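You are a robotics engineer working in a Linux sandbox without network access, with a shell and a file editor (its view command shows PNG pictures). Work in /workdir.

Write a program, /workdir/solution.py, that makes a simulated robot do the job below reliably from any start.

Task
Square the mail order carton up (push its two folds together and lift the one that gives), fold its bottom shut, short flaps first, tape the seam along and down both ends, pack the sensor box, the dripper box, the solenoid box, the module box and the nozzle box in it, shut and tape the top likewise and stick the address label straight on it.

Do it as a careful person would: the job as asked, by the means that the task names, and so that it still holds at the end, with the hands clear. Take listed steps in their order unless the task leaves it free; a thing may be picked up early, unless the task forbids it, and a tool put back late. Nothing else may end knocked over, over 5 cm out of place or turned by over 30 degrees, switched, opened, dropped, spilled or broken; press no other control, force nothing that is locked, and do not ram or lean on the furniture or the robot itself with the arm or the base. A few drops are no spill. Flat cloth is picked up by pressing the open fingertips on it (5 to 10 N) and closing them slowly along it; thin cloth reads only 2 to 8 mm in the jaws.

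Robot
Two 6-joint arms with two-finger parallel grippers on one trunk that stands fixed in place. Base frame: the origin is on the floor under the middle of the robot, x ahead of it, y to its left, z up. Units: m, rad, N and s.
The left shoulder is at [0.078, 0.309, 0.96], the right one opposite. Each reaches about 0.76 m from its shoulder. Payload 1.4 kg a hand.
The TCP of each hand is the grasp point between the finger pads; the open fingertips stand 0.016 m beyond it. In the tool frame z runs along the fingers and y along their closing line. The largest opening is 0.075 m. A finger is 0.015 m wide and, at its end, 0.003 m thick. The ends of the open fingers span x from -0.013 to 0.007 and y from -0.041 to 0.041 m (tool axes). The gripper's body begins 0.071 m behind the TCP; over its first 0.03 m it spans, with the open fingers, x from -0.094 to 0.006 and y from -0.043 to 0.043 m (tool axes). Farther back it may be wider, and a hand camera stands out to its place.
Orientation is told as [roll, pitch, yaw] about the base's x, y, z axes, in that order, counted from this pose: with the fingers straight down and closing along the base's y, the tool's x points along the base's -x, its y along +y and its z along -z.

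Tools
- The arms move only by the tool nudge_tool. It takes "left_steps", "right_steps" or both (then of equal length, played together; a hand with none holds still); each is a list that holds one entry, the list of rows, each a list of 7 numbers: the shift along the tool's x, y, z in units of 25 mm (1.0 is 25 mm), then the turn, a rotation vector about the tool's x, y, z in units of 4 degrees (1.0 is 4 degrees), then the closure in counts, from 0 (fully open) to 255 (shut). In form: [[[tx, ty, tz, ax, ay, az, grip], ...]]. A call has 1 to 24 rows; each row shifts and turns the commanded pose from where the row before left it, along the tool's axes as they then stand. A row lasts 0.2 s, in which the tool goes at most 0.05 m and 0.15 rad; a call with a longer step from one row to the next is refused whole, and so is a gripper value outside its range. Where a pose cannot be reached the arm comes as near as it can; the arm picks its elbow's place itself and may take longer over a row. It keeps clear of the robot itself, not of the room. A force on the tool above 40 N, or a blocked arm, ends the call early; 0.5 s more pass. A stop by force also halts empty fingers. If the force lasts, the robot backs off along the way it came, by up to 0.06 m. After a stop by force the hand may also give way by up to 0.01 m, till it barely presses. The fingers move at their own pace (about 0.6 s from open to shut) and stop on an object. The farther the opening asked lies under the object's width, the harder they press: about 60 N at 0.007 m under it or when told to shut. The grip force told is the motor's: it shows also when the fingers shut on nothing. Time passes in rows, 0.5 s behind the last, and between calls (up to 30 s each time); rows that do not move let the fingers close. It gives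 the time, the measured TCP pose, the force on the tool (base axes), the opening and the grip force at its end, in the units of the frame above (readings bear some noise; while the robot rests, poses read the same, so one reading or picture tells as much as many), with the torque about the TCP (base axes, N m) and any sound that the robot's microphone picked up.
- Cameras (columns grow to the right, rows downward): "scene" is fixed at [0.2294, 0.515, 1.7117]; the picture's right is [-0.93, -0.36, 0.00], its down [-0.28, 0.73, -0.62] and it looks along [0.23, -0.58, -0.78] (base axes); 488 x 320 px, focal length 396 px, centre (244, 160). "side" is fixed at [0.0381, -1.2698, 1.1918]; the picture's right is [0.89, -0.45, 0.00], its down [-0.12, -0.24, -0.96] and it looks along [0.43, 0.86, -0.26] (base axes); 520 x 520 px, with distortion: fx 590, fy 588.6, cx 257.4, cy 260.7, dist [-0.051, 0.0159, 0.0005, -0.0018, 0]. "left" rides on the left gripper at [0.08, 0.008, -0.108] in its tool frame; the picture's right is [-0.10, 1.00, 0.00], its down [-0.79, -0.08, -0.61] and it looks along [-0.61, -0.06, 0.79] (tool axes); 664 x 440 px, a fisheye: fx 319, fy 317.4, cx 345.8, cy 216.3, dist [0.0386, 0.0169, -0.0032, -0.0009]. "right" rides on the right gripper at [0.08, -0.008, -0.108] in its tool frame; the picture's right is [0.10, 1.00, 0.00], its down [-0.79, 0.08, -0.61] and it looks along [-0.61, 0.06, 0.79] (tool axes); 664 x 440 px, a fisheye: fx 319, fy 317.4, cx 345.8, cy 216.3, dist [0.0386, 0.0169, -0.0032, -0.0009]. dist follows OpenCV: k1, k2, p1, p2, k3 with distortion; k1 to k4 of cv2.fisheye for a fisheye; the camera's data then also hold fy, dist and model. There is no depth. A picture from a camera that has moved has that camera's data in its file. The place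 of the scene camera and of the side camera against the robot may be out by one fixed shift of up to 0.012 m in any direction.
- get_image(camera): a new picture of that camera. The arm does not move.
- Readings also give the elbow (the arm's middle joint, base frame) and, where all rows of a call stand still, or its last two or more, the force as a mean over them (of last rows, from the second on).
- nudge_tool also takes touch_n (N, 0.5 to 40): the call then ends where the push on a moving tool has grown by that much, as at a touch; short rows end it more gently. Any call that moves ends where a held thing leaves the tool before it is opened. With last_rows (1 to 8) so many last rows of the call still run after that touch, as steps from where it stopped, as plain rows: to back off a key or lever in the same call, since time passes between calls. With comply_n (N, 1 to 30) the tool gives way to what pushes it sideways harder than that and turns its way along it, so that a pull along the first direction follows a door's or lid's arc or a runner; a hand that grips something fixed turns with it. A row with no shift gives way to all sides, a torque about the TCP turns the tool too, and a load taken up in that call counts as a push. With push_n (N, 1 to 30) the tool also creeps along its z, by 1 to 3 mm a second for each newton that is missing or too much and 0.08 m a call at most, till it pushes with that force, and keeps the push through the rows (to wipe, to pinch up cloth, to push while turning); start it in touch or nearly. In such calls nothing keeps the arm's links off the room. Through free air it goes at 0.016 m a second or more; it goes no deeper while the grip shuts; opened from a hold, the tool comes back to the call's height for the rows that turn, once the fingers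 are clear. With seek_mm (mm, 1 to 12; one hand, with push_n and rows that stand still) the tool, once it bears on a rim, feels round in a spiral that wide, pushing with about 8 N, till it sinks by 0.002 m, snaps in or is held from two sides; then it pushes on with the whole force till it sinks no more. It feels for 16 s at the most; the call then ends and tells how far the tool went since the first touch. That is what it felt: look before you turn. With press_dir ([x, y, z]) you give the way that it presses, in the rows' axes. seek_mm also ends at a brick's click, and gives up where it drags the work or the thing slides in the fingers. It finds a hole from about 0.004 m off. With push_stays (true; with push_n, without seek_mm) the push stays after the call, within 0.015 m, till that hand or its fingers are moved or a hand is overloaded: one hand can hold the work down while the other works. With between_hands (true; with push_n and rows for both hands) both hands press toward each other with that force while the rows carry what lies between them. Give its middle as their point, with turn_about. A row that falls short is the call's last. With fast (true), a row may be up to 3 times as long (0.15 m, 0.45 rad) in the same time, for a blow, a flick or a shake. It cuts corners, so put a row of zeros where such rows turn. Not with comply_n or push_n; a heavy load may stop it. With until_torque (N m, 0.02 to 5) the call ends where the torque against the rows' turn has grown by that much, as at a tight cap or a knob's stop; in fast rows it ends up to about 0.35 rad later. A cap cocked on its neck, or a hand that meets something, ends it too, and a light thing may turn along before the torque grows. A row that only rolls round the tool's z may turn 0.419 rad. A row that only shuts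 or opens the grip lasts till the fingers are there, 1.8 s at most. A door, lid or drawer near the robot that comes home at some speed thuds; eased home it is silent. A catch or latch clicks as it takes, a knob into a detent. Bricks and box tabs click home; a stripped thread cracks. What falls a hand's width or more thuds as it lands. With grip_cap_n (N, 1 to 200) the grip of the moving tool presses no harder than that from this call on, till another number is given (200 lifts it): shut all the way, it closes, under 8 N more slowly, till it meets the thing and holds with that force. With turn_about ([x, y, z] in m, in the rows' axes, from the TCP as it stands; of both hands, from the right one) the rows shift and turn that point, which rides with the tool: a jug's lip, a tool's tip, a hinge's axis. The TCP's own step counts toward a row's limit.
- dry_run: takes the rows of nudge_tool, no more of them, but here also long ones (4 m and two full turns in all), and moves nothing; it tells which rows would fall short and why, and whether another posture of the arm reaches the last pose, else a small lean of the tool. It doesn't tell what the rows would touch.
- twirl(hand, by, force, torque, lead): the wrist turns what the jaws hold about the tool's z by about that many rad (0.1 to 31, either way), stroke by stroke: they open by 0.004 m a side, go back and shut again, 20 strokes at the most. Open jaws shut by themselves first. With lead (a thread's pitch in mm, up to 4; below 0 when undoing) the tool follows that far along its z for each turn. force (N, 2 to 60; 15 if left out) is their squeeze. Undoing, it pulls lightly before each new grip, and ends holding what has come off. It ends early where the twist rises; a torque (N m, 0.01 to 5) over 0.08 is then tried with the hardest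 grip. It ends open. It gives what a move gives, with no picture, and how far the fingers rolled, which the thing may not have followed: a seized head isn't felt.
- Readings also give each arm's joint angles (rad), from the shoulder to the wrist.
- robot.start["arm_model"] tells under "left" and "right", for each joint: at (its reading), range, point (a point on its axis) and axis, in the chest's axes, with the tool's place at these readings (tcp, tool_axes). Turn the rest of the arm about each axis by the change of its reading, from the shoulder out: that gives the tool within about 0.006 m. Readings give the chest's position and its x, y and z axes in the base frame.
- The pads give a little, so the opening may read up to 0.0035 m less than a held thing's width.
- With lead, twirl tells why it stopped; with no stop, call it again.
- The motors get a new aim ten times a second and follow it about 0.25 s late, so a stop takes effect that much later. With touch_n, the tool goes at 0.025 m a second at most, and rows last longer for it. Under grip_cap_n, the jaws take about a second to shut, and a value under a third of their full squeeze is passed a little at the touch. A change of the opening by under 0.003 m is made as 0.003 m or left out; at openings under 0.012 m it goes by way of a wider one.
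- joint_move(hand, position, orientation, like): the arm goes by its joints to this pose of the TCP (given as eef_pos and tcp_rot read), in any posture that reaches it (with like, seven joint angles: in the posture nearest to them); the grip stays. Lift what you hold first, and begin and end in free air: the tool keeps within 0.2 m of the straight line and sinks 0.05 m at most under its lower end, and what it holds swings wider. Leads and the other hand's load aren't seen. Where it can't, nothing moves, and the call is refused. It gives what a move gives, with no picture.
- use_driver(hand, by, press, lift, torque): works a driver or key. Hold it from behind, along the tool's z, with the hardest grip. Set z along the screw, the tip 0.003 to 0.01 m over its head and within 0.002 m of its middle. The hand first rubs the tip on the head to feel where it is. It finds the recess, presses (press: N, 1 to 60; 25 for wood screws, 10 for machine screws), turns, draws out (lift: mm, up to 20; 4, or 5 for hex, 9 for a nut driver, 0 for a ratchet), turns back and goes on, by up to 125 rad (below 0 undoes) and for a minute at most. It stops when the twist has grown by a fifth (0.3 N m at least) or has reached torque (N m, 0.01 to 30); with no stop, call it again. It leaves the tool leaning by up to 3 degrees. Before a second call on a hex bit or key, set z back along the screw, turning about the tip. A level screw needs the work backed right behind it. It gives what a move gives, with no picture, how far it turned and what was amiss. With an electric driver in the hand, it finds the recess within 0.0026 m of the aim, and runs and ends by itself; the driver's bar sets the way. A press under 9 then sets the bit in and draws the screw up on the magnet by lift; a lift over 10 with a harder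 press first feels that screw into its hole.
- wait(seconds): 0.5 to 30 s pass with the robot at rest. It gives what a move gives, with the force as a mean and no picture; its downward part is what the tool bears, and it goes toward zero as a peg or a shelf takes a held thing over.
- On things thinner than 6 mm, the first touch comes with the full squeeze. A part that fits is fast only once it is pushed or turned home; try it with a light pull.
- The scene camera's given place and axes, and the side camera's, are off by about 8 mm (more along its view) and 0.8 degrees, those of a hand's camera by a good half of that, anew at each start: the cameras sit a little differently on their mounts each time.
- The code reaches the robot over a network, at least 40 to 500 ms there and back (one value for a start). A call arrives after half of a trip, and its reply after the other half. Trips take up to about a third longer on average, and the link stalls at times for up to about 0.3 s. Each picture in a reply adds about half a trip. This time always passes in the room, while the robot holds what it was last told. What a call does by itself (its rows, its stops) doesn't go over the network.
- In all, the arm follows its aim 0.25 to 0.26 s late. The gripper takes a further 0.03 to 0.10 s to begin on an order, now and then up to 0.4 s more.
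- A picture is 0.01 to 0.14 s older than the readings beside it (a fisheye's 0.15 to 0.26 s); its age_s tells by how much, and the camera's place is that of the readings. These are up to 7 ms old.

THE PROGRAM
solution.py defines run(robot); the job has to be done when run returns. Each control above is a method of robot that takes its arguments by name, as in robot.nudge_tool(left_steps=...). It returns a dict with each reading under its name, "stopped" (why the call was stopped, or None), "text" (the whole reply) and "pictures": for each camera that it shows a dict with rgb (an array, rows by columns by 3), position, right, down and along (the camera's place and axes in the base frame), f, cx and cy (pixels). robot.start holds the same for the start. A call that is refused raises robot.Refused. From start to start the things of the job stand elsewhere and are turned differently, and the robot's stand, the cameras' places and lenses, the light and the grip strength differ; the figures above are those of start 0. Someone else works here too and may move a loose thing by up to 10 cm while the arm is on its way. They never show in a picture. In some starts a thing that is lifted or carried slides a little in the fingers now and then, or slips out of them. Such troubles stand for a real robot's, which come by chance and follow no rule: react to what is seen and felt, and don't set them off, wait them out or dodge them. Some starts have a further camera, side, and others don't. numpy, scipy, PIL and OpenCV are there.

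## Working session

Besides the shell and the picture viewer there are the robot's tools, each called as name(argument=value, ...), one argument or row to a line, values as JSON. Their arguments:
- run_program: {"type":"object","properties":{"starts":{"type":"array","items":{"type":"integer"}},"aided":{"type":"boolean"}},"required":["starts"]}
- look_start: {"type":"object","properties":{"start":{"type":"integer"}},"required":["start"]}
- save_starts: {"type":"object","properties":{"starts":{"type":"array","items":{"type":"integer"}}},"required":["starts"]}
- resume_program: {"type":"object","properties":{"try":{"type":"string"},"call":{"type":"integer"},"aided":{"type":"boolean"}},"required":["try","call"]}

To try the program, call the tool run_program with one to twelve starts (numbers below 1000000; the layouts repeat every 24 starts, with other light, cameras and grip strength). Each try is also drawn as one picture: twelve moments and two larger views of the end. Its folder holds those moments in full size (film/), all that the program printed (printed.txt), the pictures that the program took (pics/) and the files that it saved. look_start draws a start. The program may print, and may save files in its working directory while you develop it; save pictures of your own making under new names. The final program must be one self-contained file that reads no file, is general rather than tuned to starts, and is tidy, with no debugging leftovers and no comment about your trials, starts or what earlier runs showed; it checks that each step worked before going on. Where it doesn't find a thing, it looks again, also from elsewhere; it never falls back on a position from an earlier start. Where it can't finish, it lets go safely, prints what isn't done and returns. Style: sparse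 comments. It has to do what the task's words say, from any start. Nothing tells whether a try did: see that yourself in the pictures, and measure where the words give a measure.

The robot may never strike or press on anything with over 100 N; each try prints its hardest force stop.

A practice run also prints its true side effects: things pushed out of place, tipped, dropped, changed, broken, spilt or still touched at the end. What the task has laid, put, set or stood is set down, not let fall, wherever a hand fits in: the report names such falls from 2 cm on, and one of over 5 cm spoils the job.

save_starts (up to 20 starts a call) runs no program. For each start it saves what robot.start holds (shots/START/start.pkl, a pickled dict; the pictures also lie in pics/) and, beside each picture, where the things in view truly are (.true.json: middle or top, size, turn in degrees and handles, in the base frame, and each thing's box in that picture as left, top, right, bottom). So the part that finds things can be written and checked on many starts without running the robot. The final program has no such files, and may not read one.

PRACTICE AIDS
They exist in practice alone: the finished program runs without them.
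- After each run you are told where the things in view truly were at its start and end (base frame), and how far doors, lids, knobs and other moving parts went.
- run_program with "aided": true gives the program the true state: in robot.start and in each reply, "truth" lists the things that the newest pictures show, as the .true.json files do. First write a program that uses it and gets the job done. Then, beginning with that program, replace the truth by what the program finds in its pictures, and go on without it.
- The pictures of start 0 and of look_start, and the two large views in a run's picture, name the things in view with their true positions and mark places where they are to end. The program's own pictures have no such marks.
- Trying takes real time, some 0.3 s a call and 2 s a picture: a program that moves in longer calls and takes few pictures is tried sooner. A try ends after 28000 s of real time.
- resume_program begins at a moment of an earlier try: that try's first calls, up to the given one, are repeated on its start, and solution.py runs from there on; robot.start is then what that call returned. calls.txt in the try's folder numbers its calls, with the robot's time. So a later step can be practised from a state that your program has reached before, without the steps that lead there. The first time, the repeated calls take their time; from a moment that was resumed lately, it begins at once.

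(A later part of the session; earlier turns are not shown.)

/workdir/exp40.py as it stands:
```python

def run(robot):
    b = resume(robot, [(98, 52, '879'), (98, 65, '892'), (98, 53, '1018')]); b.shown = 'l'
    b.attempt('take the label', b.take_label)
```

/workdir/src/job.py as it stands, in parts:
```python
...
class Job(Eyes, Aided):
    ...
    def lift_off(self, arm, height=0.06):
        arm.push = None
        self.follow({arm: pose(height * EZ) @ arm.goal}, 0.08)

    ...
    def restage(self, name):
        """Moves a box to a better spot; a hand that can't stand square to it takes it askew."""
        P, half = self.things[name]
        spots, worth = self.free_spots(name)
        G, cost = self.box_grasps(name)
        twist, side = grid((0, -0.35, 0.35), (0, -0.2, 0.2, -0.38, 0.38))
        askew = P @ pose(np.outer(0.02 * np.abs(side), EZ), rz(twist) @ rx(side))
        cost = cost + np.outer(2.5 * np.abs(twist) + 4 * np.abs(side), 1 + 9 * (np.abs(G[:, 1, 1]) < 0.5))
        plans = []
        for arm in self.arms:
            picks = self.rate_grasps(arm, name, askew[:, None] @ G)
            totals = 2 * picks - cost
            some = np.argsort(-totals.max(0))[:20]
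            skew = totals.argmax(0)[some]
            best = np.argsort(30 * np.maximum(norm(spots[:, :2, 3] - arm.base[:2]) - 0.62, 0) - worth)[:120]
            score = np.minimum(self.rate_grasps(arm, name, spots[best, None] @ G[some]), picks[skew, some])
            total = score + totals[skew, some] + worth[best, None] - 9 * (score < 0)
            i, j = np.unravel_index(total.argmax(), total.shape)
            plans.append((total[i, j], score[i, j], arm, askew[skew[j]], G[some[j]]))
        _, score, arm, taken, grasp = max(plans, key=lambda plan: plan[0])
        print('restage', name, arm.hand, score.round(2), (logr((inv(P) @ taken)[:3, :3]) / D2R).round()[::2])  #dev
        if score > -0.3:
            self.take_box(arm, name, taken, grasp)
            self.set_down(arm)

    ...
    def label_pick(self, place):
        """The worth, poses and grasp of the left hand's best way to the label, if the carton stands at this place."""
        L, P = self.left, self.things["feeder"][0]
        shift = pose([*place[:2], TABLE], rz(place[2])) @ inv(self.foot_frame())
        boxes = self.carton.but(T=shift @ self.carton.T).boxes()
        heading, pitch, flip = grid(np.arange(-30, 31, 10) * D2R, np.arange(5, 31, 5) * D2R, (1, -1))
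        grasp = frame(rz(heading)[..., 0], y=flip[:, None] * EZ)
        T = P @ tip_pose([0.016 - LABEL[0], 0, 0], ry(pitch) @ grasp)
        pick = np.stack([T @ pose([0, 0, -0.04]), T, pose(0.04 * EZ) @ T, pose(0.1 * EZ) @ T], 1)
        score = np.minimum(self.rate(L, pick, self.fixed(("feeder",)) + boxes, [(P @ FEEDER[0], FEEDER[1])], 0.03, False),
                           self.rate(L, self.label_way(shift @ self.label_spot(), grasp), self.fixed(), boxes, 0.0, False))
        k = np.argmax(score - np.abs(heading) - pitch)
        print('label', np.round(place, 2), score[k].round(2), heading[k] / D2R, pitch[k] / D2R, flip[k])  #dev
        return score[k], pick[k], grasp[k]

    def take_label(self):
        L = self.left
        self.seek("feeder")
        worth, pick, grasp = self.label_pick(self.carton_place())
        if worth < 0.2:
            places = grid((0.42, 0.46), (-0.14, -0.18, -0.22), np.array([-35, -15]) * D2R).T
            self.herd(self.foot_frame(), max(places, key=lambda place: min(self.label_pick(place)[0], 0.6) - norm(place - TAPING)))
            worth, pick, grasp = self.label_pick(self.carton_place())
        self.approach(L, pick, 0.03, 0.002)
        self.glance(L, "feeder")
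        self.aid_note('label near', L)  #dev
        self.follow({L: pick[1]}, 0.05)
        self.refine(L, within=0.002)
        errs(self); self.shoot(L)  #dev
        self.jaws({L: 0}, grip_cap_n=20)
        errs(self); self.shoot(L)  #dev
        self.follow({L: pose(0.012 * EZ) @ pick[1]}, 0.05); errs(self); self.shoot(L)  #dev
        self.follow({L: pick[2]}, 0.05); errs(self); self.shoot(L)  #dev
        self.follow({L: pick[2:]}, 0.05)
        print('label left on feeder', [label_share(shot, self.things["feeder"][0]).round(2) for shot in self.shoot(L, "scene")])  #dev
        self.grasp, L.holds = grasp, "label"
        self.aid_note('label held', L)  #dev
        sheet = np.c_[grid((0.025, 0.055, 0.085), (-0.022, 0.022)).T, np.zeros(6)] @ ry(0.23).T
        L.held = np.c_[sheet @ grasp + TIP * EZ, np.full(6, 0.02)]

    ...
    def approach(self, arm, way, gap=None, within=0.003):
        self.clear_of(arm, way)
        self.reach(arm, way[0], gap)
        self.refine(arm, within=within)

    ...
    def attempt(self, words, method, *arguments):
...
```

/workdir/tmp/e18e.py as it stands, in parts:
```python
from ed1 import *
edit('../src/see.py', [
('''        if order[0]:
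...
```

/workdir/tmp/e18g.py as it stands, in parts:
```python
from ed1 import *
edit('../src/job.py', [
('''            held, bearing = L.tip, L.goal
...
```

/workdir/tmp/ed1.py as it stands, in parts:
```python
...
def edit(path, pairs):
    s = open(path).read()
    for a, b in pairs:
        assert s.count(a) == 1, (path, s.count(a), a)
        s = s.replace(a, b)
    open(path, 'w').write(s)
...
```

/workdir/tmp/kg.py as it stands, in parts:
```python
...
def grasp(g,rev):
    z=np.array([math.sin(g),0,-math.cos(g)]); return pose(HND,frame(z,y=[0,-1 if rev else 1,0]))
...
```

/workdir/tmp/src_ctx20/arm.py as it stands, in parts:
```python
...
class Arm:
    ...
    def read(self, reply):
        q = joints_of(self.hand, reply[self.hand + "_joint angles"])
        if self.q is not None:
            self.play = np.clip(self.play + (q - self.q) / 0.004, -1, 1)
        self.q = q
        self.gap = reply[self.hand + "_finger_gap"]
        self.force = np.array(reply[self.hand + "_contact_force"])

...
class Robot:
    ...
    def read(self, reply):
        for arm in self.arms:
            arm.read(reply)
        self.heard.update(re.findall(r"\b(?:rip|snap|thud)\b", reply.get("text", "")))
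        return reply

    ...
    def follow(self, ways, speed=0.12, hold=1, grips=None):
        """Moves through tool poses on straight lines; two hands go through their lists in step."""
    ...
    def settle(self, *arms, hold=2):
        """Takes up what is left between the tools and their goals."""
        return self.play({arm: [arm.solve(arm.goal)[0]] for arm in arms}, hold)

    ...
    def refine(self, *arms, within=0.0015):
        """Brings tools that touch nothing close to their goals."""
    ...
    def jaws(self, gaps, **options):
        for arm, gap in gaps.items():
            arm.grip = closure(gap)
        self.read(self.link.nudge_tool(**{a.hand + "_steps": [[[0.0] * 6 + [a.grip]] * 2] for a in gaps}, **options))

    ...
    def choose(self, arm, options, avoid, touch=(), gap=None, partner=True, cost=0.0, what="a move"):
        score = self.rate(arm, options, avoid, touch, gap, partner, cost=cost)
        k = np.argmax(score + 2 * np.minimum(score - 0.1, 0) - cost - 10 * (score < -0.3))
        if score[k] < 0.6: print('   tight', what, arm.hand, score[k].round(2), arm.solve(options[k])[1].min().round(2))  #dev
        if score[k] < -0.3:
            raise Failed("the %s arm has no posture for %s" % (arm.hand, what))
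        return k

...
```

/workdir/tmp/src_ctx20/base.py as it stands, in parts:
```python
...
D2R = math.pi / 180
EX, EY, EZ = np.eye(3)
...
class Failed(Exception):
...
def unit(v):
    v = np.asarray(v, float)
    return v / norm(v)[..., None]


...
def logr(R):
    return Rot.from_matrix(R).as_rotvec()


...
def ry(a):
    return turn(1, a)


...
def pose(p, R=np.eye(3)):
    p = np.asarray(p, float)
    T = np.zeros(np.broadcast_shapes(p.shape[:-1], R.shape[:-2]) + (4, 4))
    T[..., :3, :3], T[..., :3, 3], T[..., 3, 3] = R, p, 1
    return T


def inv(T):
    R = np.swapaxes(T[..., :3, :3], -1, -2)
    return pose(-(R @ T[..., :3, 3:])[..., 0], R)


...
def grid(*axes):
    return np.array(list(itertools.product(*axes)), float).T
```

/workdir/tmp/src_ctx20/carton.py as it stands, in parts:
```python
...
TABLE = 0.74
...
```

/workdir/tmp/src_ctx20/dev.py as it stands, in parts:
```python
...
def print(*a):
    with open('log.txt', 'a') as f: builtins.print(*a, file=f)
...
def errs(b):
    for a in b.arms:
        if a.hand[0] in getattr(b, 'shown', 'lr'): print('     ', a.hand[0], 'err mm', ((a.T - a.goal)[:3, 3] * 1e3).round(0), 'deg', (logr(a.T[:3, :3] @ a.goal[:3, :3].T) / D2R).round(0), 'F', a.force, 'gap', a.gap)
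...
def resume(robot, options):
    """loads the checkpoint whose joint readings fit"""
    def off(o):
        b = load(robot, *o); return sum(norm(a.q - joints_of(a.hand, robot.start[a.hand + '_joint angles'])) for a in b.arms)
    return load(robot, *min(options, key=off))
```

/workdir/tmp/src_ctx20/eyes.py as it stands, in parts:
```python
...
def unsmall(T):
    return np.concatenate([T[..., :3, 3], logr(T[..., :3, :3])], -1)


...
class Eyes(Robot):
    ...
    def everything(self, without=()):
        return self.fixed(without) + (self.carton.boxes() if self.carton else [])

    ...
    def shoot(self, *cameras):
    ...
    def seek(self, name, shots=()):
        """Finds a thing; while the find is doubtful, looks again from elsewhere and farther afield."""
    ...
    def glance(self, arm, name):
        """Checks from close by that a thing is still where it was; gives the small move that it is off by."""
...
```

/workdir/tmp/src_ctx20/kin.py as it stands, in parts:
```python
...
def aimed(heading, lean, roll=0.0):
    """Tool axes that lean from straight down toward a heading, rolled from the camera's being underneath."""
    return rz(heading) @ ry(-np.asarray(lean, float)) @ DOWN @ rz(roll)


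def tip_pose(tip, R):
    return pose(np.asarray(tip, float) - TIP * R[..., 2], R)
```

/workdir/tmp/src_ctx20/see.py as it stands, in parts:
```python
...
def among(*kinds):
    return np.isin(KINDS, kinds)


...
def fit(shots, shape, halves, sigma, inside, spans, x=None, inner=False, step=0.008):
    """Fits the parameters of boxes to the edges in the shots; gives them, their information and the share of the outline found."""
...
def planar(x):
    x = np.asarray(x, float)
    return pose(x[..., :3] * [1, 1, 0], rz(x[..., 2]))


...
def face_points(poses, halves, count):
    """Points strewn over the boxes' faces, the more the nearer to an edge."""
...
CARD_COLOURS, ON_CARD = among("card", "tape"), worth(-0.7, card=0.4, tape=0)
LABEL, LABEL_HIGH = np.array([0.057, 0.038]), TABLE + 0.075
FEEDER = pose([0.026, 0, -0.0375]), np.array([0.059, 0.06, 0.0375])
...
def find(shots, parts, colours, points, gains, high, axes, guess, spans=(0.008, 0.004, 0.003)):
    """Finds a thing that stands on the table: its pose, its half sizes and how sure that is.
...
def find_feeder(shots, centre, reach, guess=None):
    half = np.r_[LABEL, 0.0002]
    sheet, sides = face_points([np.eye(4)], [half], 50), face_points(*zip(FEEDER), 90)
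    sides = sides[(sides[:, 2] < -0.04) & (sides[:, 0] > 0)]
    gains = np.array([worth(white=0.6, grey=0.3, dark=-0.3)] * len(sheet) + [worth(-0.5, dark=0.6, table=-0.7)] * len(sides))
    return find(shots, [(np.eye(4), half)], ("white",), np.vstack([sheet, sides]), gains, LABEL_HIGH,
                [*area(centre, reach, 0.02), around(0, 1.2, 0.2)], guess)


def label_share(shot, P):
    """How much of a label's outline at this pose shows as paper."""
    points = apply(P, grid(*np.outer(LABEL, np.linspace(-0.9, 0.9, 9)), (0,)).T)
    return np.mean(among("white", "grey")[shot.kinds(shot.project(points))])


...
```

```bash
cd /workdir/tmp && python3 - <<'E'
from ed1 import *
edit('../src/see.py',[('''def label_share(shot, P):''','''def fit_label(shot, P):
    """The label's pose as one near picture shows it, if it does."""
    def moved(x):
        return P @ planar(x) @ pose(x[3] * EZ)

    x, _, share = fit([shot], lambda x: moved(x)[None], LABEL[None], (0.01, 0.01, 0.1, 0.01), among("white"), (0.012, 0.006, 0.003), step=0.004)
    return moved(x) if share > 0.6 else P


def label_share(shot, P):'''),
('LABEL, LABEL_HIGH = np.array([0.057, 0.038]), TABLE','LABEL, LABEL_HIGH = np.array([0.057, 0.038, 0.0002]), TABLE'),
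('''    half = np.r_[LABEL, 0.0002]
    sheet, sides = face_points([np.eye(4)], [half], 50)''','''    sheet, sides = face_points([np.eye(4)], [LABEL], 50)'''),
('return find(shots, [(np.eye(4), half)], ("white",), np.vstack([sheet','return find(shots, [(np.eye(4), LABEL)], ("white",), np.vstack([sheet'),
('np.outer(LABEL, np.linspace','np.outer(LABEL[:2], np.linspace')])
edit('../src/job.py',[('tip_pose([0.016 - LABEL[0], 0, 0], ry(pitch) @ grasp)','tip_pose(np.outer(0.014 - 0.006 * np.abs(heading) - LABEL[0], EX), ry(pitch) @ grasp)')])
s=open('../src/job.py').read()
a=s.index('        self.approach(L, pick, 0.03, 0.002)'); b=s.index('        self.grasp, L.holds = grasp, "label"')
s=s[:a]+'''        planned = self.things["feeder"][0]
        self.approach(L, pick[::-1], 0.03, 0.002)
        self.glance(L, "feeder")
        P = fit_label(*self.shoot(L), self.things["feeder"][0])
        print('label fit', (unsmall(inv(self.things["feeder"][0]) @ P) * 1e3).round())  #dev
        pick = P @ inv(planned) @ pick
        self.follow({L: pick[0]}, 0.08)
        self.refine(L, within=0.002)
        for short in (0, 0.004, 0.008):
            self.follow({L: pick[1] @ pose(-short * EZ)}, 0.04)
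            self.refine(L, within=0.002)
            self.jaws({L: 0}, grip_cap_n=20)
            print('label gap', L.gap, L.miss)  #dev
            if L.gap < 0.0012:
                break
            self.jaws({L: 0.03})
        else:
            self.follow({L: pick[0]}, 0.04)
            raise Failed("the fingers catch the feeder's lip")
        self.follow({L: pick[2:]}, 0.05)
        print('label left on feeder', [label_share(shot, P).round(2) for shot in self.shoot(L)])  #dev
        if label_share(*self.shoot(L), P) > 0.5:
            self.follow({L: L.T}, 0.08)
            self.jaws({L: 0.03})
            self.follow({L: L.goal @ pose(-0.03 * EZ)}, 0.04)
            raise Failed("it has stayed on the feeder")
'''+s[b:]
open('../src/job.py','w').write(s)
E
cd /workdir && ./mk.sh exp40.py; a=$(grep -n "== pack the sensor" runs/098_start56/log.txt | head -1 | cut -d: -f1); b=$(grep -n "== slide the carton to close the top" runs/098_start56/log.txt | head -1 | cut -d: -f1); sed -n "$a,${b}p" runs/098_start56/log.txt | grep -v "TEXT\|r err\| see up1\|look things" | sed 's/  */ /g; s/; the commanded pose.*//; s/ fl \[90 90 90 90\]//' | cut -c1-150; echo; sed -n '/== make room/,/== square/p' runs/098_start53/log.txt | grep -v "TEXT\| see \|look things" | sed 's/  */ /g; s/; the commanded pose.*//' | cut -c1-130 | head -48
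```

```text
[608 1233s] == pack the sensor box
pack sensor 0.13 tilt 25.0 [-0.022 0. 0.006]
 tight reaching into the carton left 0.25
 astray 609 left [0.018 0.031] [-0.001 0.031 0.013 -0.018 -0.018 -0.019] [-8.2 3.3 4.6]
 astray 611 left [0.017 0.031] [ 0. 0.03 0.013 -0.018 -0.019 -0.016] [-3.4 1.4 7.8]
 [617] glance sensor [0.503 0.138 0.76 ] | share 0.00 err 162 mm 34 deg BAD moved 3
took sensor 0.0 [-7.3 4.2 25.8]
Couldn't pack the sensor box: the fingers have missed the sensor box
 inside sensor 0.0
 [636] seek sensor [0.503 0.138 0.76 ] | share 0.84 err 1 mm 0 deg
[636 1290s] == pack the sensor box
pack sensor -0.04 tilt 29.0 [-0.011 0. 0.006]
 astray 640 left [0.026 0.095] [ 0.011 0.033 0.012 0.024 -0.04 0.035] [-1.6 -0.1 11.6]
 astray 642 left [0.026 0.091] [ 0.007 0.033 0.014 0.031 -0.024 0.021] [ 1.3 -2.3 12.5]
 astray 644 left [0.026 0.084] [ 0.007 0.033 0.015 0.026 -0.017 0.019] [-0.8 -1.9 11.7]
 astray 646 left [0.026 0.083] [ 0.007 0.032 0.017 0.024 -0.017 0.019] [-1.7 -1. 11. ]
 [650] glance sensor [0.503 0.138 0.76 ] | share 0.00 err 162 mm 86 deg BAD moved 1
stopped: stopped in row 6 (left hand): the force on the tool passed its limit at 40 N (the readings are from after the stop)
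Couldn't pack the sensor box: a move was stopped
[661 1340s] == slide the carton to pack it
 carry left 0.99 0
 [667] confirm up1 0.417 -0.079 yaw -32 sh 90 [-1 1 0 0] | share 0.90 err 1 mm 0.2 deg sh 0 [ 0 -1 0 0]
[682 1383s] == pack the sensor box
pack sensor 0.02 tilt 25.0 [-0.022 0. 0.006]
 tight reaching into the carton left 0.25
 astray 684 left [0.02 0.03] [ 0.001 0.022 0.038 -0.047 0.024 -0.016] [-7.3 5.2 6.4]
 astray 686 left [0.017 0.063] [ 0.001 0.029 0.003 -0.016 -0.061 -0.015] [ 2.8 -0.1 13.9]
 [692] glance sensor [0.503 0.138 0.76 ] | share 0.00 err 127 mm 67 deg BAD moved 1
took sensor 0.0005 [-3.7 4.4 27.2]
Couldn't pack the sensor box: the fingers have missed the sensor box
 inside sensor 0.0
 [710] seek sensor [0.503 0.138 0.76 ] | share 0.84 err 0 mm 0 deg
[710 1435s] == pack the sensor box
pack sensor -0.08 tilt 25.0 [-0.022 0. 0.006]
 tight reaching into the carton left 0.25
 [719] glance sensor [0.503 0.138 0.76 ] | share 0.00 err 230 mm 71 deg BAD moved 0
took sensor 0.0 [ 0.8 5.4 18.5]
Couldn't pack the sensor box: the fingers have missed the sensor box
 astray 731 left [0.018 0.048] [ 0.004 -0.032 -0.013 -0.001 0.01 -0.003] [-6. 5.7 -3.6]
 inside sensor 0.0
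 astray 736 left [0.017 0.048] [-0.006 -0.007 -0.049 0.016 -0.001 0.015] [-8.1 1.8 -2.7]
 [742] seek sensor [0.503 0.138 0.76 ] | share 0.78 err 0 mm 0 deg
[742 1503s] == pack the sensor box
pack sensor -0.33 tilt 35.0 [-0.011 0. 0.006]
restage sensor left 1.0 [-22. -0.]
 [748] glance sensor [0.503 0.138 0.76 ] | share 0.83 err 2 mm 1 deg moved 0
took sensor 0.0575 [-0.9 -1.2 3.8]
stopped: stopped in row 5 (left hand): the held thing left the tool
Couldn't pack the sensor box: a move was stopped
 inside sensor 0.0
 [768] seek sensor [0.512 0.135 0.76 ] | share 0.81 err 1 mm 0 deg
[768 1543s] == pack the sensor box
pack sensor -0.19 tilt 35.0 [-0.011 0. 0.006]
restage sensor left 0.77 [-11. -20.]
 [774] glance sensor [0.512 0.135 0.76 ] | share 0.69 err 2 mm 0 deg moved 1
took sensor 0.0565 [-0.2 -0.2 4.7]
stopped: stopped in row 5 (left hand): the held thing left the tool
Couldn't pack the sensor box: a move was stopped
 inside sensor 0.0
 [794] seek sensor [0.519 0.134 0.76 ] | share 0.77 err 1 mm 1 deg
[794 1591s] == pack the sensor box
pack sensor -0.24 tilt 35.0 [-0.011 0. 0.006]
restage sensor left 0.69 [-11. -0.]
 [799] glance sensor [0.519 0.134 0.76 ] | share 0.71 err 1 mm 0 deg moved 1
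took sensor 0.0532 [-1.5 1.1 3.5]
stopped: stopped in row 5 (left hand): the held thing left the tool
Couldn't pack the sensor box: a move was stopped
[812 1631s] == set the sensor box down
 to [0.515 0.45 ]
 [817] carry sensor off [ 1. -2. 13.]
 [822] seek sensor [0.518 0.452 0.76 ] | share 0.89 err 2 mm 1 deg
[822 1645s] == pack the sensor box
pack sensor 1.0 tilt 35.0 [-0.011 0. 0.006]
 [828] glance sensor [0.518 0.452 0.76 ] | share 0.75 err 2 mm 1 deg moved 2
took sensor 0.0493 [-1.2 1. 3.9]
 [834] confirm up1 0.420 -0.041 yaw -43 sh 90 [-2 0 0 0] | share 0.85 err 2 mm 0.1 deg sh 0 [-1 0 0 1]
 [840] carry sensor off [-0. 0. 5.]
 l err mm [-1. 3. 3.] deg [ 0. 0. -0.] F [-0.5 2. 2.8] gap 0.0493
 [845] packed noz [-4. 30. -4.] sen [ 1. 1. -0.] mod [ 1. 28. -0.]
[845 1683s] == pack the dripper box
pack dripper 1.0 tilt 45.0 [0. 0. 0.005]
 [850] glance dripper [0.36 0.347 0.757] | share 0.98 err 2 mm 1 deg moved 2
took dripper 0.0473 [ 0.6 -1.1 3.3]
 [856] confirm up1 0.419 -0.041 yaw -43 sh 90 [-2 0 0 0] | share 0.91 err 2 mm 0.2 deg sh -0 [ 0 -1 0 1]
 [859] carry dripper off [-1. 1. -1.]
 l err mm [-1. 0. 2.] deg [-0. 0. 0.] F [-4.7 5. 1.7] gap 0.0473
 [864] packed dri [-2. -1. 0.] noz [-4. 30. -3.] sen [ 1. 1. -0.] mod [ 1. 28. -0.]
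[864 1717s] == pack the solenoid box
pack solenoid 1.0 tilt 45.0 [0. 0. 0.006]
 [867] glance solenoid [0.388 0.449 0.76 ] | share 0.99 err 3 mm 2 deg moved 3
took solenoid 0.0442 [-1. 1.3 3.3]
 [873] confirm up1 0.419 -0.041 yaw -43 sh 90 [-2 0 0 0] | share 0.78 err 2 mm 0.2 deg sh -0 [1 0 1 2]
 [879] carry solenoid off [ 1. -1. 1.]
 l err mm [-2. 0. 3.] deg [-0. -0. -0.] F [-5.6 5.4 1.4] gap 0.0442
 [884] packed sol [ -2. -12. -11.] mod [ 1. 30. -0.] dri [-2. -1. 0.] noz [-3. 30. -4.] sen [ 0. 1. -0.]
[884 1753s] == slide the carton to close the top

[116 184s] == make room
restage solenoid left 1.0 [0. 0.]
 [120] glance solenoid [0.505 0.122 0.76 ] | share 0.99 err 2 mm 0 deg moved 4
took solenoid 0.0445 [-2.7 0.5 1.4]
stopped: stopped in row 5 (left hand): the held thing left the tool
Couldn't make room: a move was stopped
 [137] seek solenoid [0.509 0.122 0.76 ] | share 0.81 err 2 mm 0 deg
[137 219s] == make room
restage solenoid left 1.0 [0. 0.]
 [141] glance solenoid [0.509 0.122 0.76 ] | share 1.01 err 3 mm 0 deg moved 2
took solenoid 0.0445 [-0.4 0.4 1.9]
 to [0.368 0.35 ]
 [148] carry solenoid off [-7. -1. -1.]
 [153] seek solenoid [0.368 0.346 0.76 ] | share 1.09 err 4 mm 0 deg
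restage module left 1.0 [0. 0.]
 [157] glance module [0.402 0.114 0.756] | share 0.95 err 4 mm 0 deg moved 3
took module 0.0412 [ 1.5 -1.2 1.7]
 to [0.493 0.35 ]
 [163] carry module off [-4. -1. 0.]
 [168] seek module [0.495 0.35 0.756] | share 1.05 err 4 mm 0 deg
restage sensor left 0.09 [-22. -20.]
 [173] glance sensor [0.576 0.036 0.76 ] | share 0.85 err 1 mm 0 deg moved 3
took sensor 0.0 [-0.6 1. 5.6]
Couldn't make room: the fingers have missed the sensor box
 [187] seek sensor [0.576 0.036 0.76 ] | share 0.94 err 2 mm 1 deg
[187 298s] == make room
restage sensor left 0.05 [-22. -20.]
 [192] glance sensor [0.576 0.036 0.76 ] | share 0.85 err 2 mm 0 deg moved 2
took sensor 0.0576 [-1.7 -0.9 2.8]
stopped: stopped in row 5 (left hand): the held thing left the tool
Couldn't make room: a move was stopped
 [209] seek sensor [0.581 0.036 0.76 ] | share 0.58 err 7 mm 1 deg
[209 332s] == make room
restage sensor left 0.55 [-22. -20.]
 [213] glance sensor [0.581 0.036 0.76 ] | share 0.64 err 0 mm 0 deg moved 7
took sensor 0.0597 [-0.3 -0.4 2.3]
stopped: stopped in row 5 (left hand): the held thing left the tool
Couldn't make room: a move was stopped
 [230] seek sensor [0.584 0.037 0.76 ] | share 0.60 err 1 mm 2 deg
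[230 368s] == make room
restage sensor left 0.91 [-22. -20.]
 [236] glance sensor [0.584 0.037 0.76 ] | share 0.69 err 2 mm 0 deg moved 1
took sensor 0.0602 [ 0.3 -1.3 3.7]
stopped: stopped in row 5 (left hand): the held thing left the tool
Couldn't make room: a move was stopped
 [253] seek sensor [0.586 0.038 0.76 ] | share 0.66 err 0 mm 1 deg
[253 408s] == make room
restage sensor left 0.94 [ 0. -20.]
```

```bash
cd /workdir && C=2 H=400 python3 tmp/sv.py 098 56:616-617 56:649-650; sed -n 312,330p src/arm.py; grep -n "def body" -B2 -A22 src/arm.py; grep -n "HAND_BALLS\|^[A-Z_]* = " src/arm.py | cut -c1-220
```

```text
    def rate(self, arm, options, avoid, touch=(), gap=None, partner=True, keep=600, cost=0.0):
        """Scores rows of tool poses by their worst joint margin and room; 1 is ample, below 0 won't do."""
        q, margin = arm.solve(options)
        score = np.minimum(margin.min(-1) / 0.2, 1)
        best = np.argsort(cost - score)[:keep]
        best = best[score[best] > -0.5]
        room = np.full(len(score), -9.0)
        room[best] = self.clearance(arm, q[best], avoid, touch, gap, partner).min(-1) / 0.015
        return np.where(score > -0.5, np.minimum(score, room), score - 9)

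    def choose(self, arm, options, avoid, touch=(), gap=None, partner=True, cost=0.0, what="a move"):
        score = self.rate(arm, options, avoid, touch, gap, partner, cost=cost)
        k = np.argmax(score + 2 * np.minimum(score - 0.1, 0) - cost - 10 * (score < -0.3))
        if score[k] < 0.6: print('   tight', what, arm.hand, score[k].round(2), arm.solve(options[k])[1].min().round(2))  #dev
        if score[k] < -0.3:
            raise Failed("the %s arm has no posture for %s" % (arm.hand, what))
        return k

    def thread(self, arm, options, avoid, touch, gap, partner=None, cost=0.0, what="a move"):
109-        return q, np.minimum(np.minimum(q - Q_LO, Q_HI - q).min(-1), 8 * (stretch - 0.004))
110-
111:    def body(self, q, gap=None):
112-        """Centres and radii of spheres that fill the arm and what it holds; the fingertips come first."""
113-        pts, axes, T = chain(self.hand, q + self.cal[:6] + self.cal[12:18] * weight_torques(self.hand, q, self.load))
114-        finger = FINGER + [0, (self.gap if gap is None else gap) / 2, 0, 0]
115-        local = [np.stack([finger, finger * [1, -1, 1, 1]], 1).reshape(-1, 4), PALM]
116-        local = np.vstack(local + ([] if self.held is None else [self.held]))
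117-        p1, p2, p3, p4 = np.moveaxis(pts, -2, 0)[1:5]
118-        knee = p2 + FORE_UP * unit(np.cross(p3 - p2, axes[..., 1, :]))
119-        links = [(p4 - 0.062 * axes[..., 4, :], 0.042), (p3, 0.046), (p2, 0.056), (knee, 0.046)]
120-        links += [(p3 + (knee - p3) * t, 0.032) for t in (0.2, 0.4, 0.6, 0.8)]
121-        links += [(p1 + (p2 - p1) * t, 0.045) for t in (0.25, 0.5, 0.75)]
122-        centres = np.concatenate([local[:, :3] @ np.swapaxes(T[..., :3, :3], -1, -2) + T[..., None, :3, 3],
123-                                  np.stack([p for p, _ in links], -2)], -2)
124-        return apply(arm_mount(self.hand, self.cal), centres), np.r_[local[:, 3], [r for _, r in links]]
125-
126-    def sag(self, q):
127-        return (weight_torques(self.hand, q, self.load) - weight_torques(self.hand, q) + self.push_torques(q)) / STIFF
128-
129-    def commands(self, qs):
130-        """Motor aims that lead the wanted joint path by the friction's lag and by the give under load and push."""
131-        qs = np.array(qs)
132-        leads, here = [], self.q
133-        for q in qs:
4:LEADS = np.array([[0.0] * 6, [0.006, 0.025, 0.017, 0.022, 0.018, 0.016], [-0.006, -0.028, -0.027, -0.023, -0.018, -0.016]])
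5:FINE = np.array([0.0015, 0.0015, 0.002, 0.003, 0.004, 0.006])
6:STIFF = np.array([80.0, 80.0, 80.0, 10.0, 10.0, 10.0])
8:CAL_MEAN = np.r_[np.zeros(12), 0, 0.0004, 0.0004, 0.008, 0.012, 0, -0.003, -0.001, -0.0006, -0.0013, -0.0017, -0.0015,
10:CAL_SIGMA = np.r_[0.008, 0.02, 0.025, 0.05, 0.035, 0.06, [0.003] * 3, [0.005] * 3, 1e-4, 0.0008, 0.001, 0.002, 0.003,
13:FINGER = np.array([[0, 0.002, 0.012, 0.004], [-0.003, 0.003, -0.002, 0.007], [-0.008, 0.006, -0.02, 0.011],
16:FINGER_HULL = np.array([[x, y * w, -0.074] for x, w in ((0.005, 0.024), (-0.094, 0.01)) for y in (-1, 1)])
17:PALM = np.array([[x, y, -0.083, 0.02] for x in (-0.012, -0.044, -0.076) for y in (-0.026, 0.026)]
20:TRUNK = [(pose([0.045, 0, 0.865]), np.array([0.13, 0.425, 0.045])), (pose([-0.04, 0, 1.3]), np.array([0.05, 0.05, 0.45]))]
```

View /workdir/tmp/o.png

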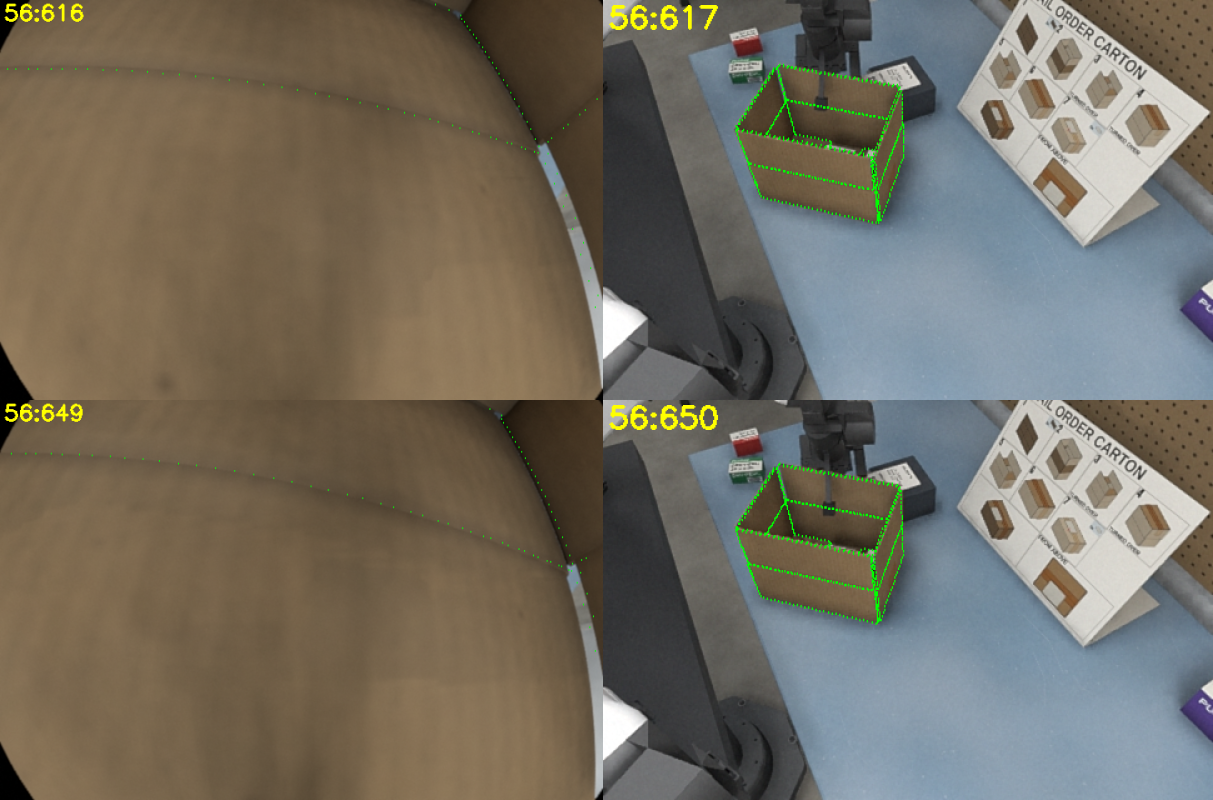

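```bash
cd /workdir && sed -n 13,20p src/arm.py; grep -n "def boxes" -A16 src/carton.py; grep -n "def box_distance" -A12 src/*.py | cut -c1-200; cat tmp/replay.py | cut -c1-220; cat fk.sh
```

```text
FINGER = np.array([[0, 0.002, 0.012, 0.004], [-0.003, 0.003, -0.002, 0.007], [-0.008, 0.006, -0.02, 0.011],
                   [-0.014, 0.008, -0.037, 0.014], [-0.009, 0.011, -0.055, 0.014], [-0.036, 0.008, -0.052, 0.015],
                   [-0.06, 0.006, -0.058, 0.012], [-0.084, 0.004, -0.061, 0.010]])
FINGER_HULL = np.array([[x, y * w, -0.074] for x, w in ((0.005, 0.024), (-0.094, 0.01)) for y in (-1, 1)])
PALM = np.array([[x, y, -0.083, 0.02] for x in (-0.012, -0.044, -0.076) for y in (-0.026, 0.026)]
                + [[-0.044, 0, z, 0.033] for z in (-0.11, -0.14, -0.172)]
                + [[0.01, 0, -0.13, 0.01], [0.045, 0, -0.128, 0.01], [0.088, 0, -0.122, 0.02]])
TRUNK = [(pose([0.045, 0, 0.865]), np.array([0.13, 0.425, 0.045])), (pose([-0.04, 0, 1.3]), np.array([0.05, 0.05, 0.45]))]
50:    def boxes(self, without=()):
51-        return [box for i, box in enumerate(zip(*self.plates())) if i not in without]
52-
53-    @property
54-    def middle(self):
55-        return self.T @ pose([0, -WIDE / 2 * math.cos(self.shear), CARD / 2 + WIDE / 2 * math.sin(self.shear)])
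56-
57-    def folded(self, end, walls, angle):
58-        flaps = self.flaps.copy()
59-        flaps[end, list(walls)] = angle
60-        return self.but(flaps=flaps)
61-
62-    def on_flap(self, end, wall, radius, along=0.0, off=0.0):
63-        """A point on the outer face of a flap, counted from its crease."""
64-        return apply(self.plates()[0][4 + 4 * end + wall], [(2 * end - 1) * (radius - FLAP / 2), along, -CARD / 2 - off])
65-
66-    @property
src/arm.py:163:def box_distance(points, boxes):
src/arm.py-164-    """Signed distance from points to the nearest of the boxes, given as pairs of pose and half sizes."""
src/arm.py-165-    nearest = np.full(points.shape[:-1], 1.0)
src/arm.py-166-    for T, half in boxes:
src/arm.py-167-        d = np.abs((points - T[:3, 3]) @ T[:3, :3]) - half
src/arm.py-168-        nearest = np.minimum(nearest, norm(np.maximum(d, 0)) + np.minimum(d.max(-1), 0))
src/arm.py-169-    return nearest
src/arm.py-170-
src/arm.py-171-
src/arm.py-172-class Robot:
src/arm.py-173-    """Moves both arms along paths of true tool poses."""
src/arm.py-174-
src/arm.py-175-    def __init__(self, link):
# re-plans a step offline from a checkpoint and prints the room along each played path
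import sys; sys.path.insert(0,'/workdir/tmp')
from fake import *
from builtins import print as P
NM=['tip']*4+['fing']*12+['palm']*6+['body']*3+['cam']*3
def revive(run,s,name,cls=None):
    b=ck(run,s,name); b.__class__=cls or Replay; f=Fake(0); b.link=Link(f,int(name))
    for a in b.arms: f.q[a.hand]=a.q.copy(); f.gap[a.hand]=a.gap; a.q_cmd=a.q.copy(); a.leads=0*a.leads
    return b
class Replay(Ideal):
    def play(b,paths,hold=1,grips=None):
        for arm,qs in paths.items():
            qs=np.vstack([arm.q,qs]); c,r=arm.body(qs); d=box_distance(c,b.carton.boxes())-r
            k=d.argmin(1); names=NM+['held']*(len(r)-39)+['link']*11
            P(' ',b.link.n,arm.hand,'gap %.3f'%arm.gap,'room',' '.join('%d%s'%(d[i,j]*1e3,names[j][0]) for i,j in enumerate(k)))
        return super().play(paths,hold,grips)
    def confirm(b,*a): raise Failed('confirm')
if __name__=='__main__':
    os.makedirs('/workdir/tmp/rp',exist_ok=True)
    for spec in sys.argv[1:]:
        os.chdir('/workdir'); b=revive(*[int(x) for x in spec.split(':')[:2]],spec.split(':')[2]); os.chdir('/workdir/tmp/rp'); open('log.txt','w')
        w,m,*a=b.next_step(); P(spec,w)
        try: m(*a)
        except Failed as e: P('  ',e)
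(python3 tmp/fake.py $(seq 0 11) > tmp/a.txt 2>&1 & python3 tmp/fake.py $(seq 12 23) > tmp/b.txt 2>&1; wait); cat tmp/a.txt tmp/b.txt | tr '\n' ' ' | sed 's/ \([0-9]*\)    END/\n\1 END/g' > tmp/c.txt; grep -c "label 1 *$" tmp/c.txt; grep -v "label 1 *$" tmp/c.txt | cut -c1-400 | head -5
```

```bash
cd /workdir && python3 - <<'E'
import glob,re,collections
C=collections.defaultdict(list)
for f in sorted(glob.glob('runs/08[5-9]_start*/log.txt')+glob.glob('runs/09*_start*/log.txt')):
    t=open(f).read()
    for m in re.finditer(r'^pack (\w+) (\S+) tilt (\S+) \[ *(\S+).*?(?=^\[\d+ \d+s\] ==)',t,re.S|re.M):
        if 'carry ' not in m[0] or 'restage' in m[0]: continue
        g=re.search(r'tight reaching into the carton left (\S+)',m[0]); e=re.search(r'l err mm \[(.*?)\]',m[0])
        C[m[1],m[4],m[3]].append((g[1] if g else '')+('/%s'%e[1].split()[2].strip('.') if e else '')+'!'*("doesn't go down" in m[0]))
for k in sorted(C): print(*k,' '.join(C[k]))
E
```

```text
dripper -0.011 35.0 /8 /5
dripper -0.022 29.0 /5
dripper 0. 45.0 /5 /9 /6 /4 /6 /7 /6 /3 /1 /1 /6 /5 /7 /2 /2 /7 /6
dripper 0.011 45.0 /1 /1
module -0.011 45.0 /4 /-1 /5 /5 /8 /6 /2 /1
module -0.022 35.0 0.18/5 0.17/4 0.17/2 0.17/3 0.17/3 0.17/3 0.17/3 0.17/4
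module -0.022 40.0 0.17/2 0.17/0 0.17/1 0.18/3 0.17/26! 0.18/7 0.17/6
module 0.022 14.0 -0.17/6
nozzle 0.022 14.0 /1 /-3 /6 /-4 /-1 /2 /6 /1 /4 /-1 /0 /5 /7 /7 /5 /3 /3 /4 /2 /4 /0
sensor -0.011 35.0 /1 /3 /4
sensor -0.011 40.0 /5
sensor 0. 40.0 /4 /5 /7 /1 /3 /4 /6 /3 /5 /0 /6 /7 /5 /1 /6
sensor 0.011 45.0 /7
sensor 0.022 50.0 /0 /17
solenoid -0.011 40.0 /2
solenoid -0.011 45.0 /3
solenoid -0.022 29.0 /2
solenoid -0.022 35.0 /4 /5
solenoid 0. 45.0 /7 /2 /1 /2 /2 /2 /3 /7 /2 /2 /2 /3 /3 /6 /1 /4 /3
```

```bash
cd /workdir/tmp && python3 - <<'E'
from ed1 import *
edit('../src/job.py',[("(logr((inv(P) @ taken)[:3, :3]) / D2R).round()[::2])  #dev","(logr((inv(P) @ taken)[:3, :3]) / D2R).round()[::2], 'at', grasp[:3, 3], 'tilt', (math.acos(-grasp[2, 2]) / D2R) // 1)  #dev")])
E
cd .. && ./mk.sh exp40.py; grep -n "^BOXES" -A2 src/see.py; for k in 98:53:187 98:53:209 98:53:230 98:53:253 98:56:742 98:56:768 98:56:794 98:62:115; do python3 tmp/replay.py $k >/dev/null 2>&1; echo $k $(grep -m1 restage tmp/rp/log.txt); done; sed -n 1,200p tmp/fake.py | grep -n "def \|class " | tr '\n' ' '; ls tmp/fk* -d | head -3
```

```text
202:BOXES = {"sensor": ("blue", (0.085, 0.05, 0.04)), "dripper": ("green", (0.075, 0.048, 0.035)), "solenoid": ("red", (0.065, 0.045, 0.04)),
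203-         "module": ("teal", (0.06, 0.042, 0.032)), "nozzle": ("yellow", (0.06, 0.04, 0.03))}
204-CARD_COLOURS, ON_CARD = among("card", "tape"), worth(-0.7, card=0.4, tape=0)
98:53:187 restage sensor left 0.05 [-22. -20.] at [-0.022 0. 0.006] tilt 14.0
98:53:209 restage sensor left 0.55 [-22. -20.] at [-0.022 0. 0.006] tilt 10.0
98:53:230 restage sensor left 0.91 [-22. -20.] at [-0.022 0. 0.006] tilt 4.0
98:53:253 restage sensor left 0.94 [ 0. -20.] at [-0.022 0. 0.006] tilt 40.0
98:56:742 restage sensor left 1.0 [-22. -0.] at [0. 0. 0.006] tilt 29.0
98:56:768 restage sensor left 0.77 [-11. -20.] at [0. 0. 0.006] tilt 4.0
98:56:794 restage sensor left 0.69 [-11. -0.] at [-0.011 0. 0.006] tilt 10.0
98:62:115 restage nozzle left 0.18 [-22. 20.] at [0.022 0. 0.008] tilt 50.0
5:class Fake: 6:    class Refused(Exception): pass 7:    def __init__(self,s=0): 10:    def reply(self): 16:    def joint_move(self,**k): return self.reply() 17:    def wait(self,**k): return self.reply() 18:    def nudge_tool(self,**k): 26:class Ideal(Job): 27:    def setup(b,s): 38:    def shoot(b,*c): return [None] 39:    def seek(b,name,shots=()): pass 40:    def glance(b,arm,name): b.link.robot.stop=0.02 if name=='gun' else 2*b.things[name][1][1]; return np.eye(4) 41:    def pinch(b,arm,f): b.link.robot.stop=0; super().pinch(arm,f) 42:    def take_label(b): b.link.robot.stop=0; super().take_label() 43:    def confirm(b,*a): pass 44:    def see_carton(b,*arms): b.look(b.carton.middle[:3,3]+0.04*EZ*b.carton.stands,0.38,arms) 45:    def aid_step(b,words): solution.print('[%d %.0fs] == %s'%(b.link.n,b.link.t,words)) 46:    def roll(b,S,along,up,tilt,push=(0,0),speed=0.04): 49:    def check_gun(b): 51:    def tape_shows(b): return True 52:    def is_gone(b,*a): return False 53:    def aid_note(b,*a):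 pass tmp/fk0
tmp/fk1
tmp/fk10
```

```bash
cd /workdir && grep -n "def aimed" -A6 src/*.py | cut -c1-200; grep -n "def tip_pose" -A4 src/*.py | cut -c1-200; sed -n 272,280p src/job.py; cat > exp41.py <<'E'

def drag(b, name, beyond, force):
    L = b.left; P, half = b.things[name]
    d = unit(np.r_[L.base[:2] - P[:2, 3] + [0, 0.25], 0])
    spot = P[:3, 3] + half[2] * EZ - beyond * d
    tips = spot + np.array([0.04 * EZ, 0 * EZ, 0.02 * d, 0.04 * d])
    heading, lean, roll = grid(np.arange(-40, 41, 10) * D2R, np.arange(10, 81, 5) * D2R, np.arange(-90, 91, 30) * D2R)
    options = tip_pose(tips[None], aimed(L.heading(spot) + heading, lean, roll)[:, None])
    table, *rest = b.everything((name,))
    k = b.choose(L, options, rest, [table, (P, half)], 0.0, False, 0.3 * lean)
    print('drag', heading[k] / D2R, lean[k] / D2R, roll[k] / D2R, spot, d)
    way = options[k]
    b.approach(L, way, 0)
    b.follow({L: way[1]}, 0.04); errs(b)
    L.push = -force * EZ
    b.settle(L); errs(b); b.shoot(L)
    L.push = -force * EZ + 0.3 * force * d
    b.follow({L: way[2:]}, 0.03); errs(b); b.shoot(L)
    b.lift_off(L)
    b.seek(name)

def run(robot):
    b = resume(robot, [(98, 62, '134')]); b.shown = 'l'
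    b.attempt('drag', drag, b, 'nozzle', -0.005, 5)
    b.attempt('drag', drag, b, 'sensor', -0.01, 8)
E
./mk.sh exp41.py
```

```text
src/kin.py:62:def aimed(heading, lean, roll=0.0):
src/kin.py-63-    """Tool axes that lean from straight down toward a heading, rolled from the camera's being underneath."""
src/kin.py-64-    return rz(heading) @ ry(-np.asarray(lean, float)) @ DOWN @ rz(roll)
src/kin.py-65-
src/kin.py-66-
src/kin.py-67-def tip_pose(tip, R):
src/kin.py-68-    return pose(np.asarray(tip, float) - TIP * R[..., 2], R)
src/kin.py:67:def tip_pose(tip, R):
src/kin.py-68-    return pose(np.asarray(tip, float) - TIP * R[..., 2], R)
    def tip_way(self, arm, tips, normals, states, touched, partner, what, broadside=np.zeros(3)):
        """Poses of the shut fingertips that push along the normals at these points, as the carton goes through states."""
        heading, lean, roll = grid(np.arange(-75, 76, 15), np.arange(0, 81, 10), np.arange(-105, 106, 15)) * D2R
        A = aimed(arm.heading(tips[0]) + heading, lean, roll)
        table, *rest = self.fixed()
        cost = 1 - normals @ A[:, :, 2].T + np.abs(broadside @ A[:, :, 0].T)
        return self.thread(arm, tip_pose(np.array(tips)[:, None], A), [rest + s.boxes(without=touched) for s in states],
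                           [[table] + [s.boxes()[k] for k in touched] for s in states], 0, partner, cost, what)
```

resume_program(
  try="098_start62",
  call=134,
  aided=true,
)

```text
start 62: the program ran to its end; ended at 255 s after 26 calls; force stops 0; side effects: none; picture: runs/100_start62/film.png
truly, at the start (base frame, m): mail order carton middle [0.53, -0.195, 0.742], turned -90.0 degrees; sensor box middle [0.597, -0.019, 0.76], turned 143.0 degrees; mail order carton inside top [0.485, -0.195, 0.828], turned -90.0 degrees; dripper box middle [0.555, 0.136, 0.757], turned 66.0 degrees; solenoid box middle [0.408, 0.181, 0.76], turned 1.0 degrees; module box middle [0.447, 0.038, 0.756], turned 82.0 degrees; nozzle box middle [0.713, 0.147, 0.755], turned 14.0 degrees; address label middle [0.705, 0.045, 0.815], turned -90.0 degrees; mail order carton left bottom flap middle [0.44, -0.16, 0.749], turned to 0.0 degrees (shut 90.0, open 0.0); mail order carton front bottom flap middle [0.436, -0.195, 0.742], turned to 0.0 degrees (shut 90.0, open 0.0); mail order carton left wall middle [0.53, -0.16, 0.749], turned to 2.0 degrees (shut 90.0, open 0.0); mail order carton back bottom flap middle [0.436, -0.365, 0.752], turned to 0.0 degrees (shut 90.0, open 0.0); mail order carton right bottom flap middle [0.44, -0.4, 0.745], turned to -0.0 degrees (shut 90.0, open 0.0); mail order carton back wall middle [0.53, -0.365, 0.752], turned to 178.0 degrees (shut 90.0, open 0.0); mail order carton left top flap middle [0.62, -0.16, 0.749], turned to 0.0 degrees (shut 90.0, open 0.0); mail order carton right wall middle [0.53, -0.4, 0.745], turned to 2.0 degrees (shut 90.0, open 0.0)
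truly, at the end (base frame, m): mail order carton middle [0.53, -0.195, 0.742], turned -90.0 degrees; sensor box middle [0.566, 0.005, 0.76], turned 143.0 degrees; mail order carton inside top [0.485, -0.195, 0.828], turned -90.0 degrees; dripper box middle [0.555, 0.136, 0.757], turned 66.0 degrees; solenoid box middle [0.408, 0.181, 0.76], turned 1.0 degrees; module box middle [0.447, 0.038, 0.756], turned 82.0 degrees; nozzle box middle [0.677, 0.154, 0.755], turned 14.0 degrees; address label middle [0.705, 0.045, 0.815], turned -90.0 degrees; mail order carton left wall middle [0.53, -0.16, 0.749], turned to 2.0 degrees (shut 90.0, open 0.0); mail order carton left top flap middle [0.62, -0.16, 0.749], turned to 0.0 degrees (shut 90.0, open 0.0); mail order carton front top flap middle [0.624, -0.195, 0.742], turned to 0.0 degrees (shut 90.0, open 0.0); mail order carton left bottom flap middle [0.44, -0.16, 0.749], turned to 0.0 degrees (shut 90.0, open 0.0); mail order carton front bottom flap middle [0.436, -0.195, 0.742], turned to 0.0 degrees (shut 90.0, open 0.0); label feeder middle [0.731, 0.045, 0.777], turned -90.0 degrees; mail order carton back wall middle [0.53, -0.365, 0.752], turned to 178.0 degrees (shut 90.0, open 0.0); mail order carton back top flap middle [0.624, -0.365, 0.752], turned to 0.0 degrees (shut 90.0, open 0.0)
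truly, parts that move: mail order carton left bottom flap turns from 90 (shut) to 0 (open) degrees: 0 at the start, 0 to 0 on the way, 0 at the end; mail order carton front bottom flap turns from 90 (shut) to 0 (open) degrees: 0 at the start, 0 to 0 on the way, 0 at the end; mail order carton left wall turns from 90 (shut) to 0 (open) degrees: 2 at the start, 2 to 2 on the way, 2 at the end; mail order carton back bottom flap turns from 90 (shut) to 0 (open) degrees: 0 at the start, 0 to 0 on the way, 0 at the end; mail order carton right bottom flap turns from 90 (shut) to 0 (open) degrees: -0 at the start, -0 to -0 on the way, -0 at the end; mail order carton back wall turns from 90 (shut) to 0 (open) degrees: 178 at the start, 178 to 178 on the way, 178 at the end; mail order carton left top flap turns from 90 (shut) to 0 (open) degrees: 0 at the start, 0 to 0 on the way, 0 at the end; mail order carton right wall turns from 90 (shut) to 0 (open) degrees: 2 at the start, 2 to 2 on the way, 2 at the end
```

```bash
cd /workdir && grep -v TEXT runs/100_start62/log.txt | cut -c1-200
```

```text
[134 0s] == drag
drag 10.0 40.0 -90.0 [0.708 0.136 0.77 ] [-0.843  0.539  0.   ]
      l err mm [ 2. -3.  6.] deg [-0. -0. -0.] F [ 1.3 -1.   2.4] gap 0.0002
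      l err mm [ 1. -3.  3.] deg [ 0. -0. -0.] F [ 1.2 -1.   6.4] gap 0.0
      l err mm [ 2. -4.  1.] deg [ 0. -1. -0.] F [ 8.6 -3.2  3.6] gap 0.0
  [145] seek nozzle [0.676 0.156 0.755] | share 0.81 err 2 mm 1 deg
[145 229s] == drag
drag -20.0 25.0 90.0 [ 0.59 -0.01  0.78] [-0.688  0.726  0.   ]
      l err mm [0. 2. 1.] deg [ 0.  0. -0.] F [ 0.5 -0.7  2.1] gap 0.0002
      l err mm [1. 0. 1.] deg [ 0. -0. -0.] F [ 1.7  0.8 11.7] gap 0.0
      l err mm [-1. -2.  0.] deg [ 0. -0. -0.] F [ 6.5 -6.2  6.5] gap 0.0
  [160] seek sensor [0.566 0.007 0.76 ] | share 0.78 err 1 mm 1 deg
```

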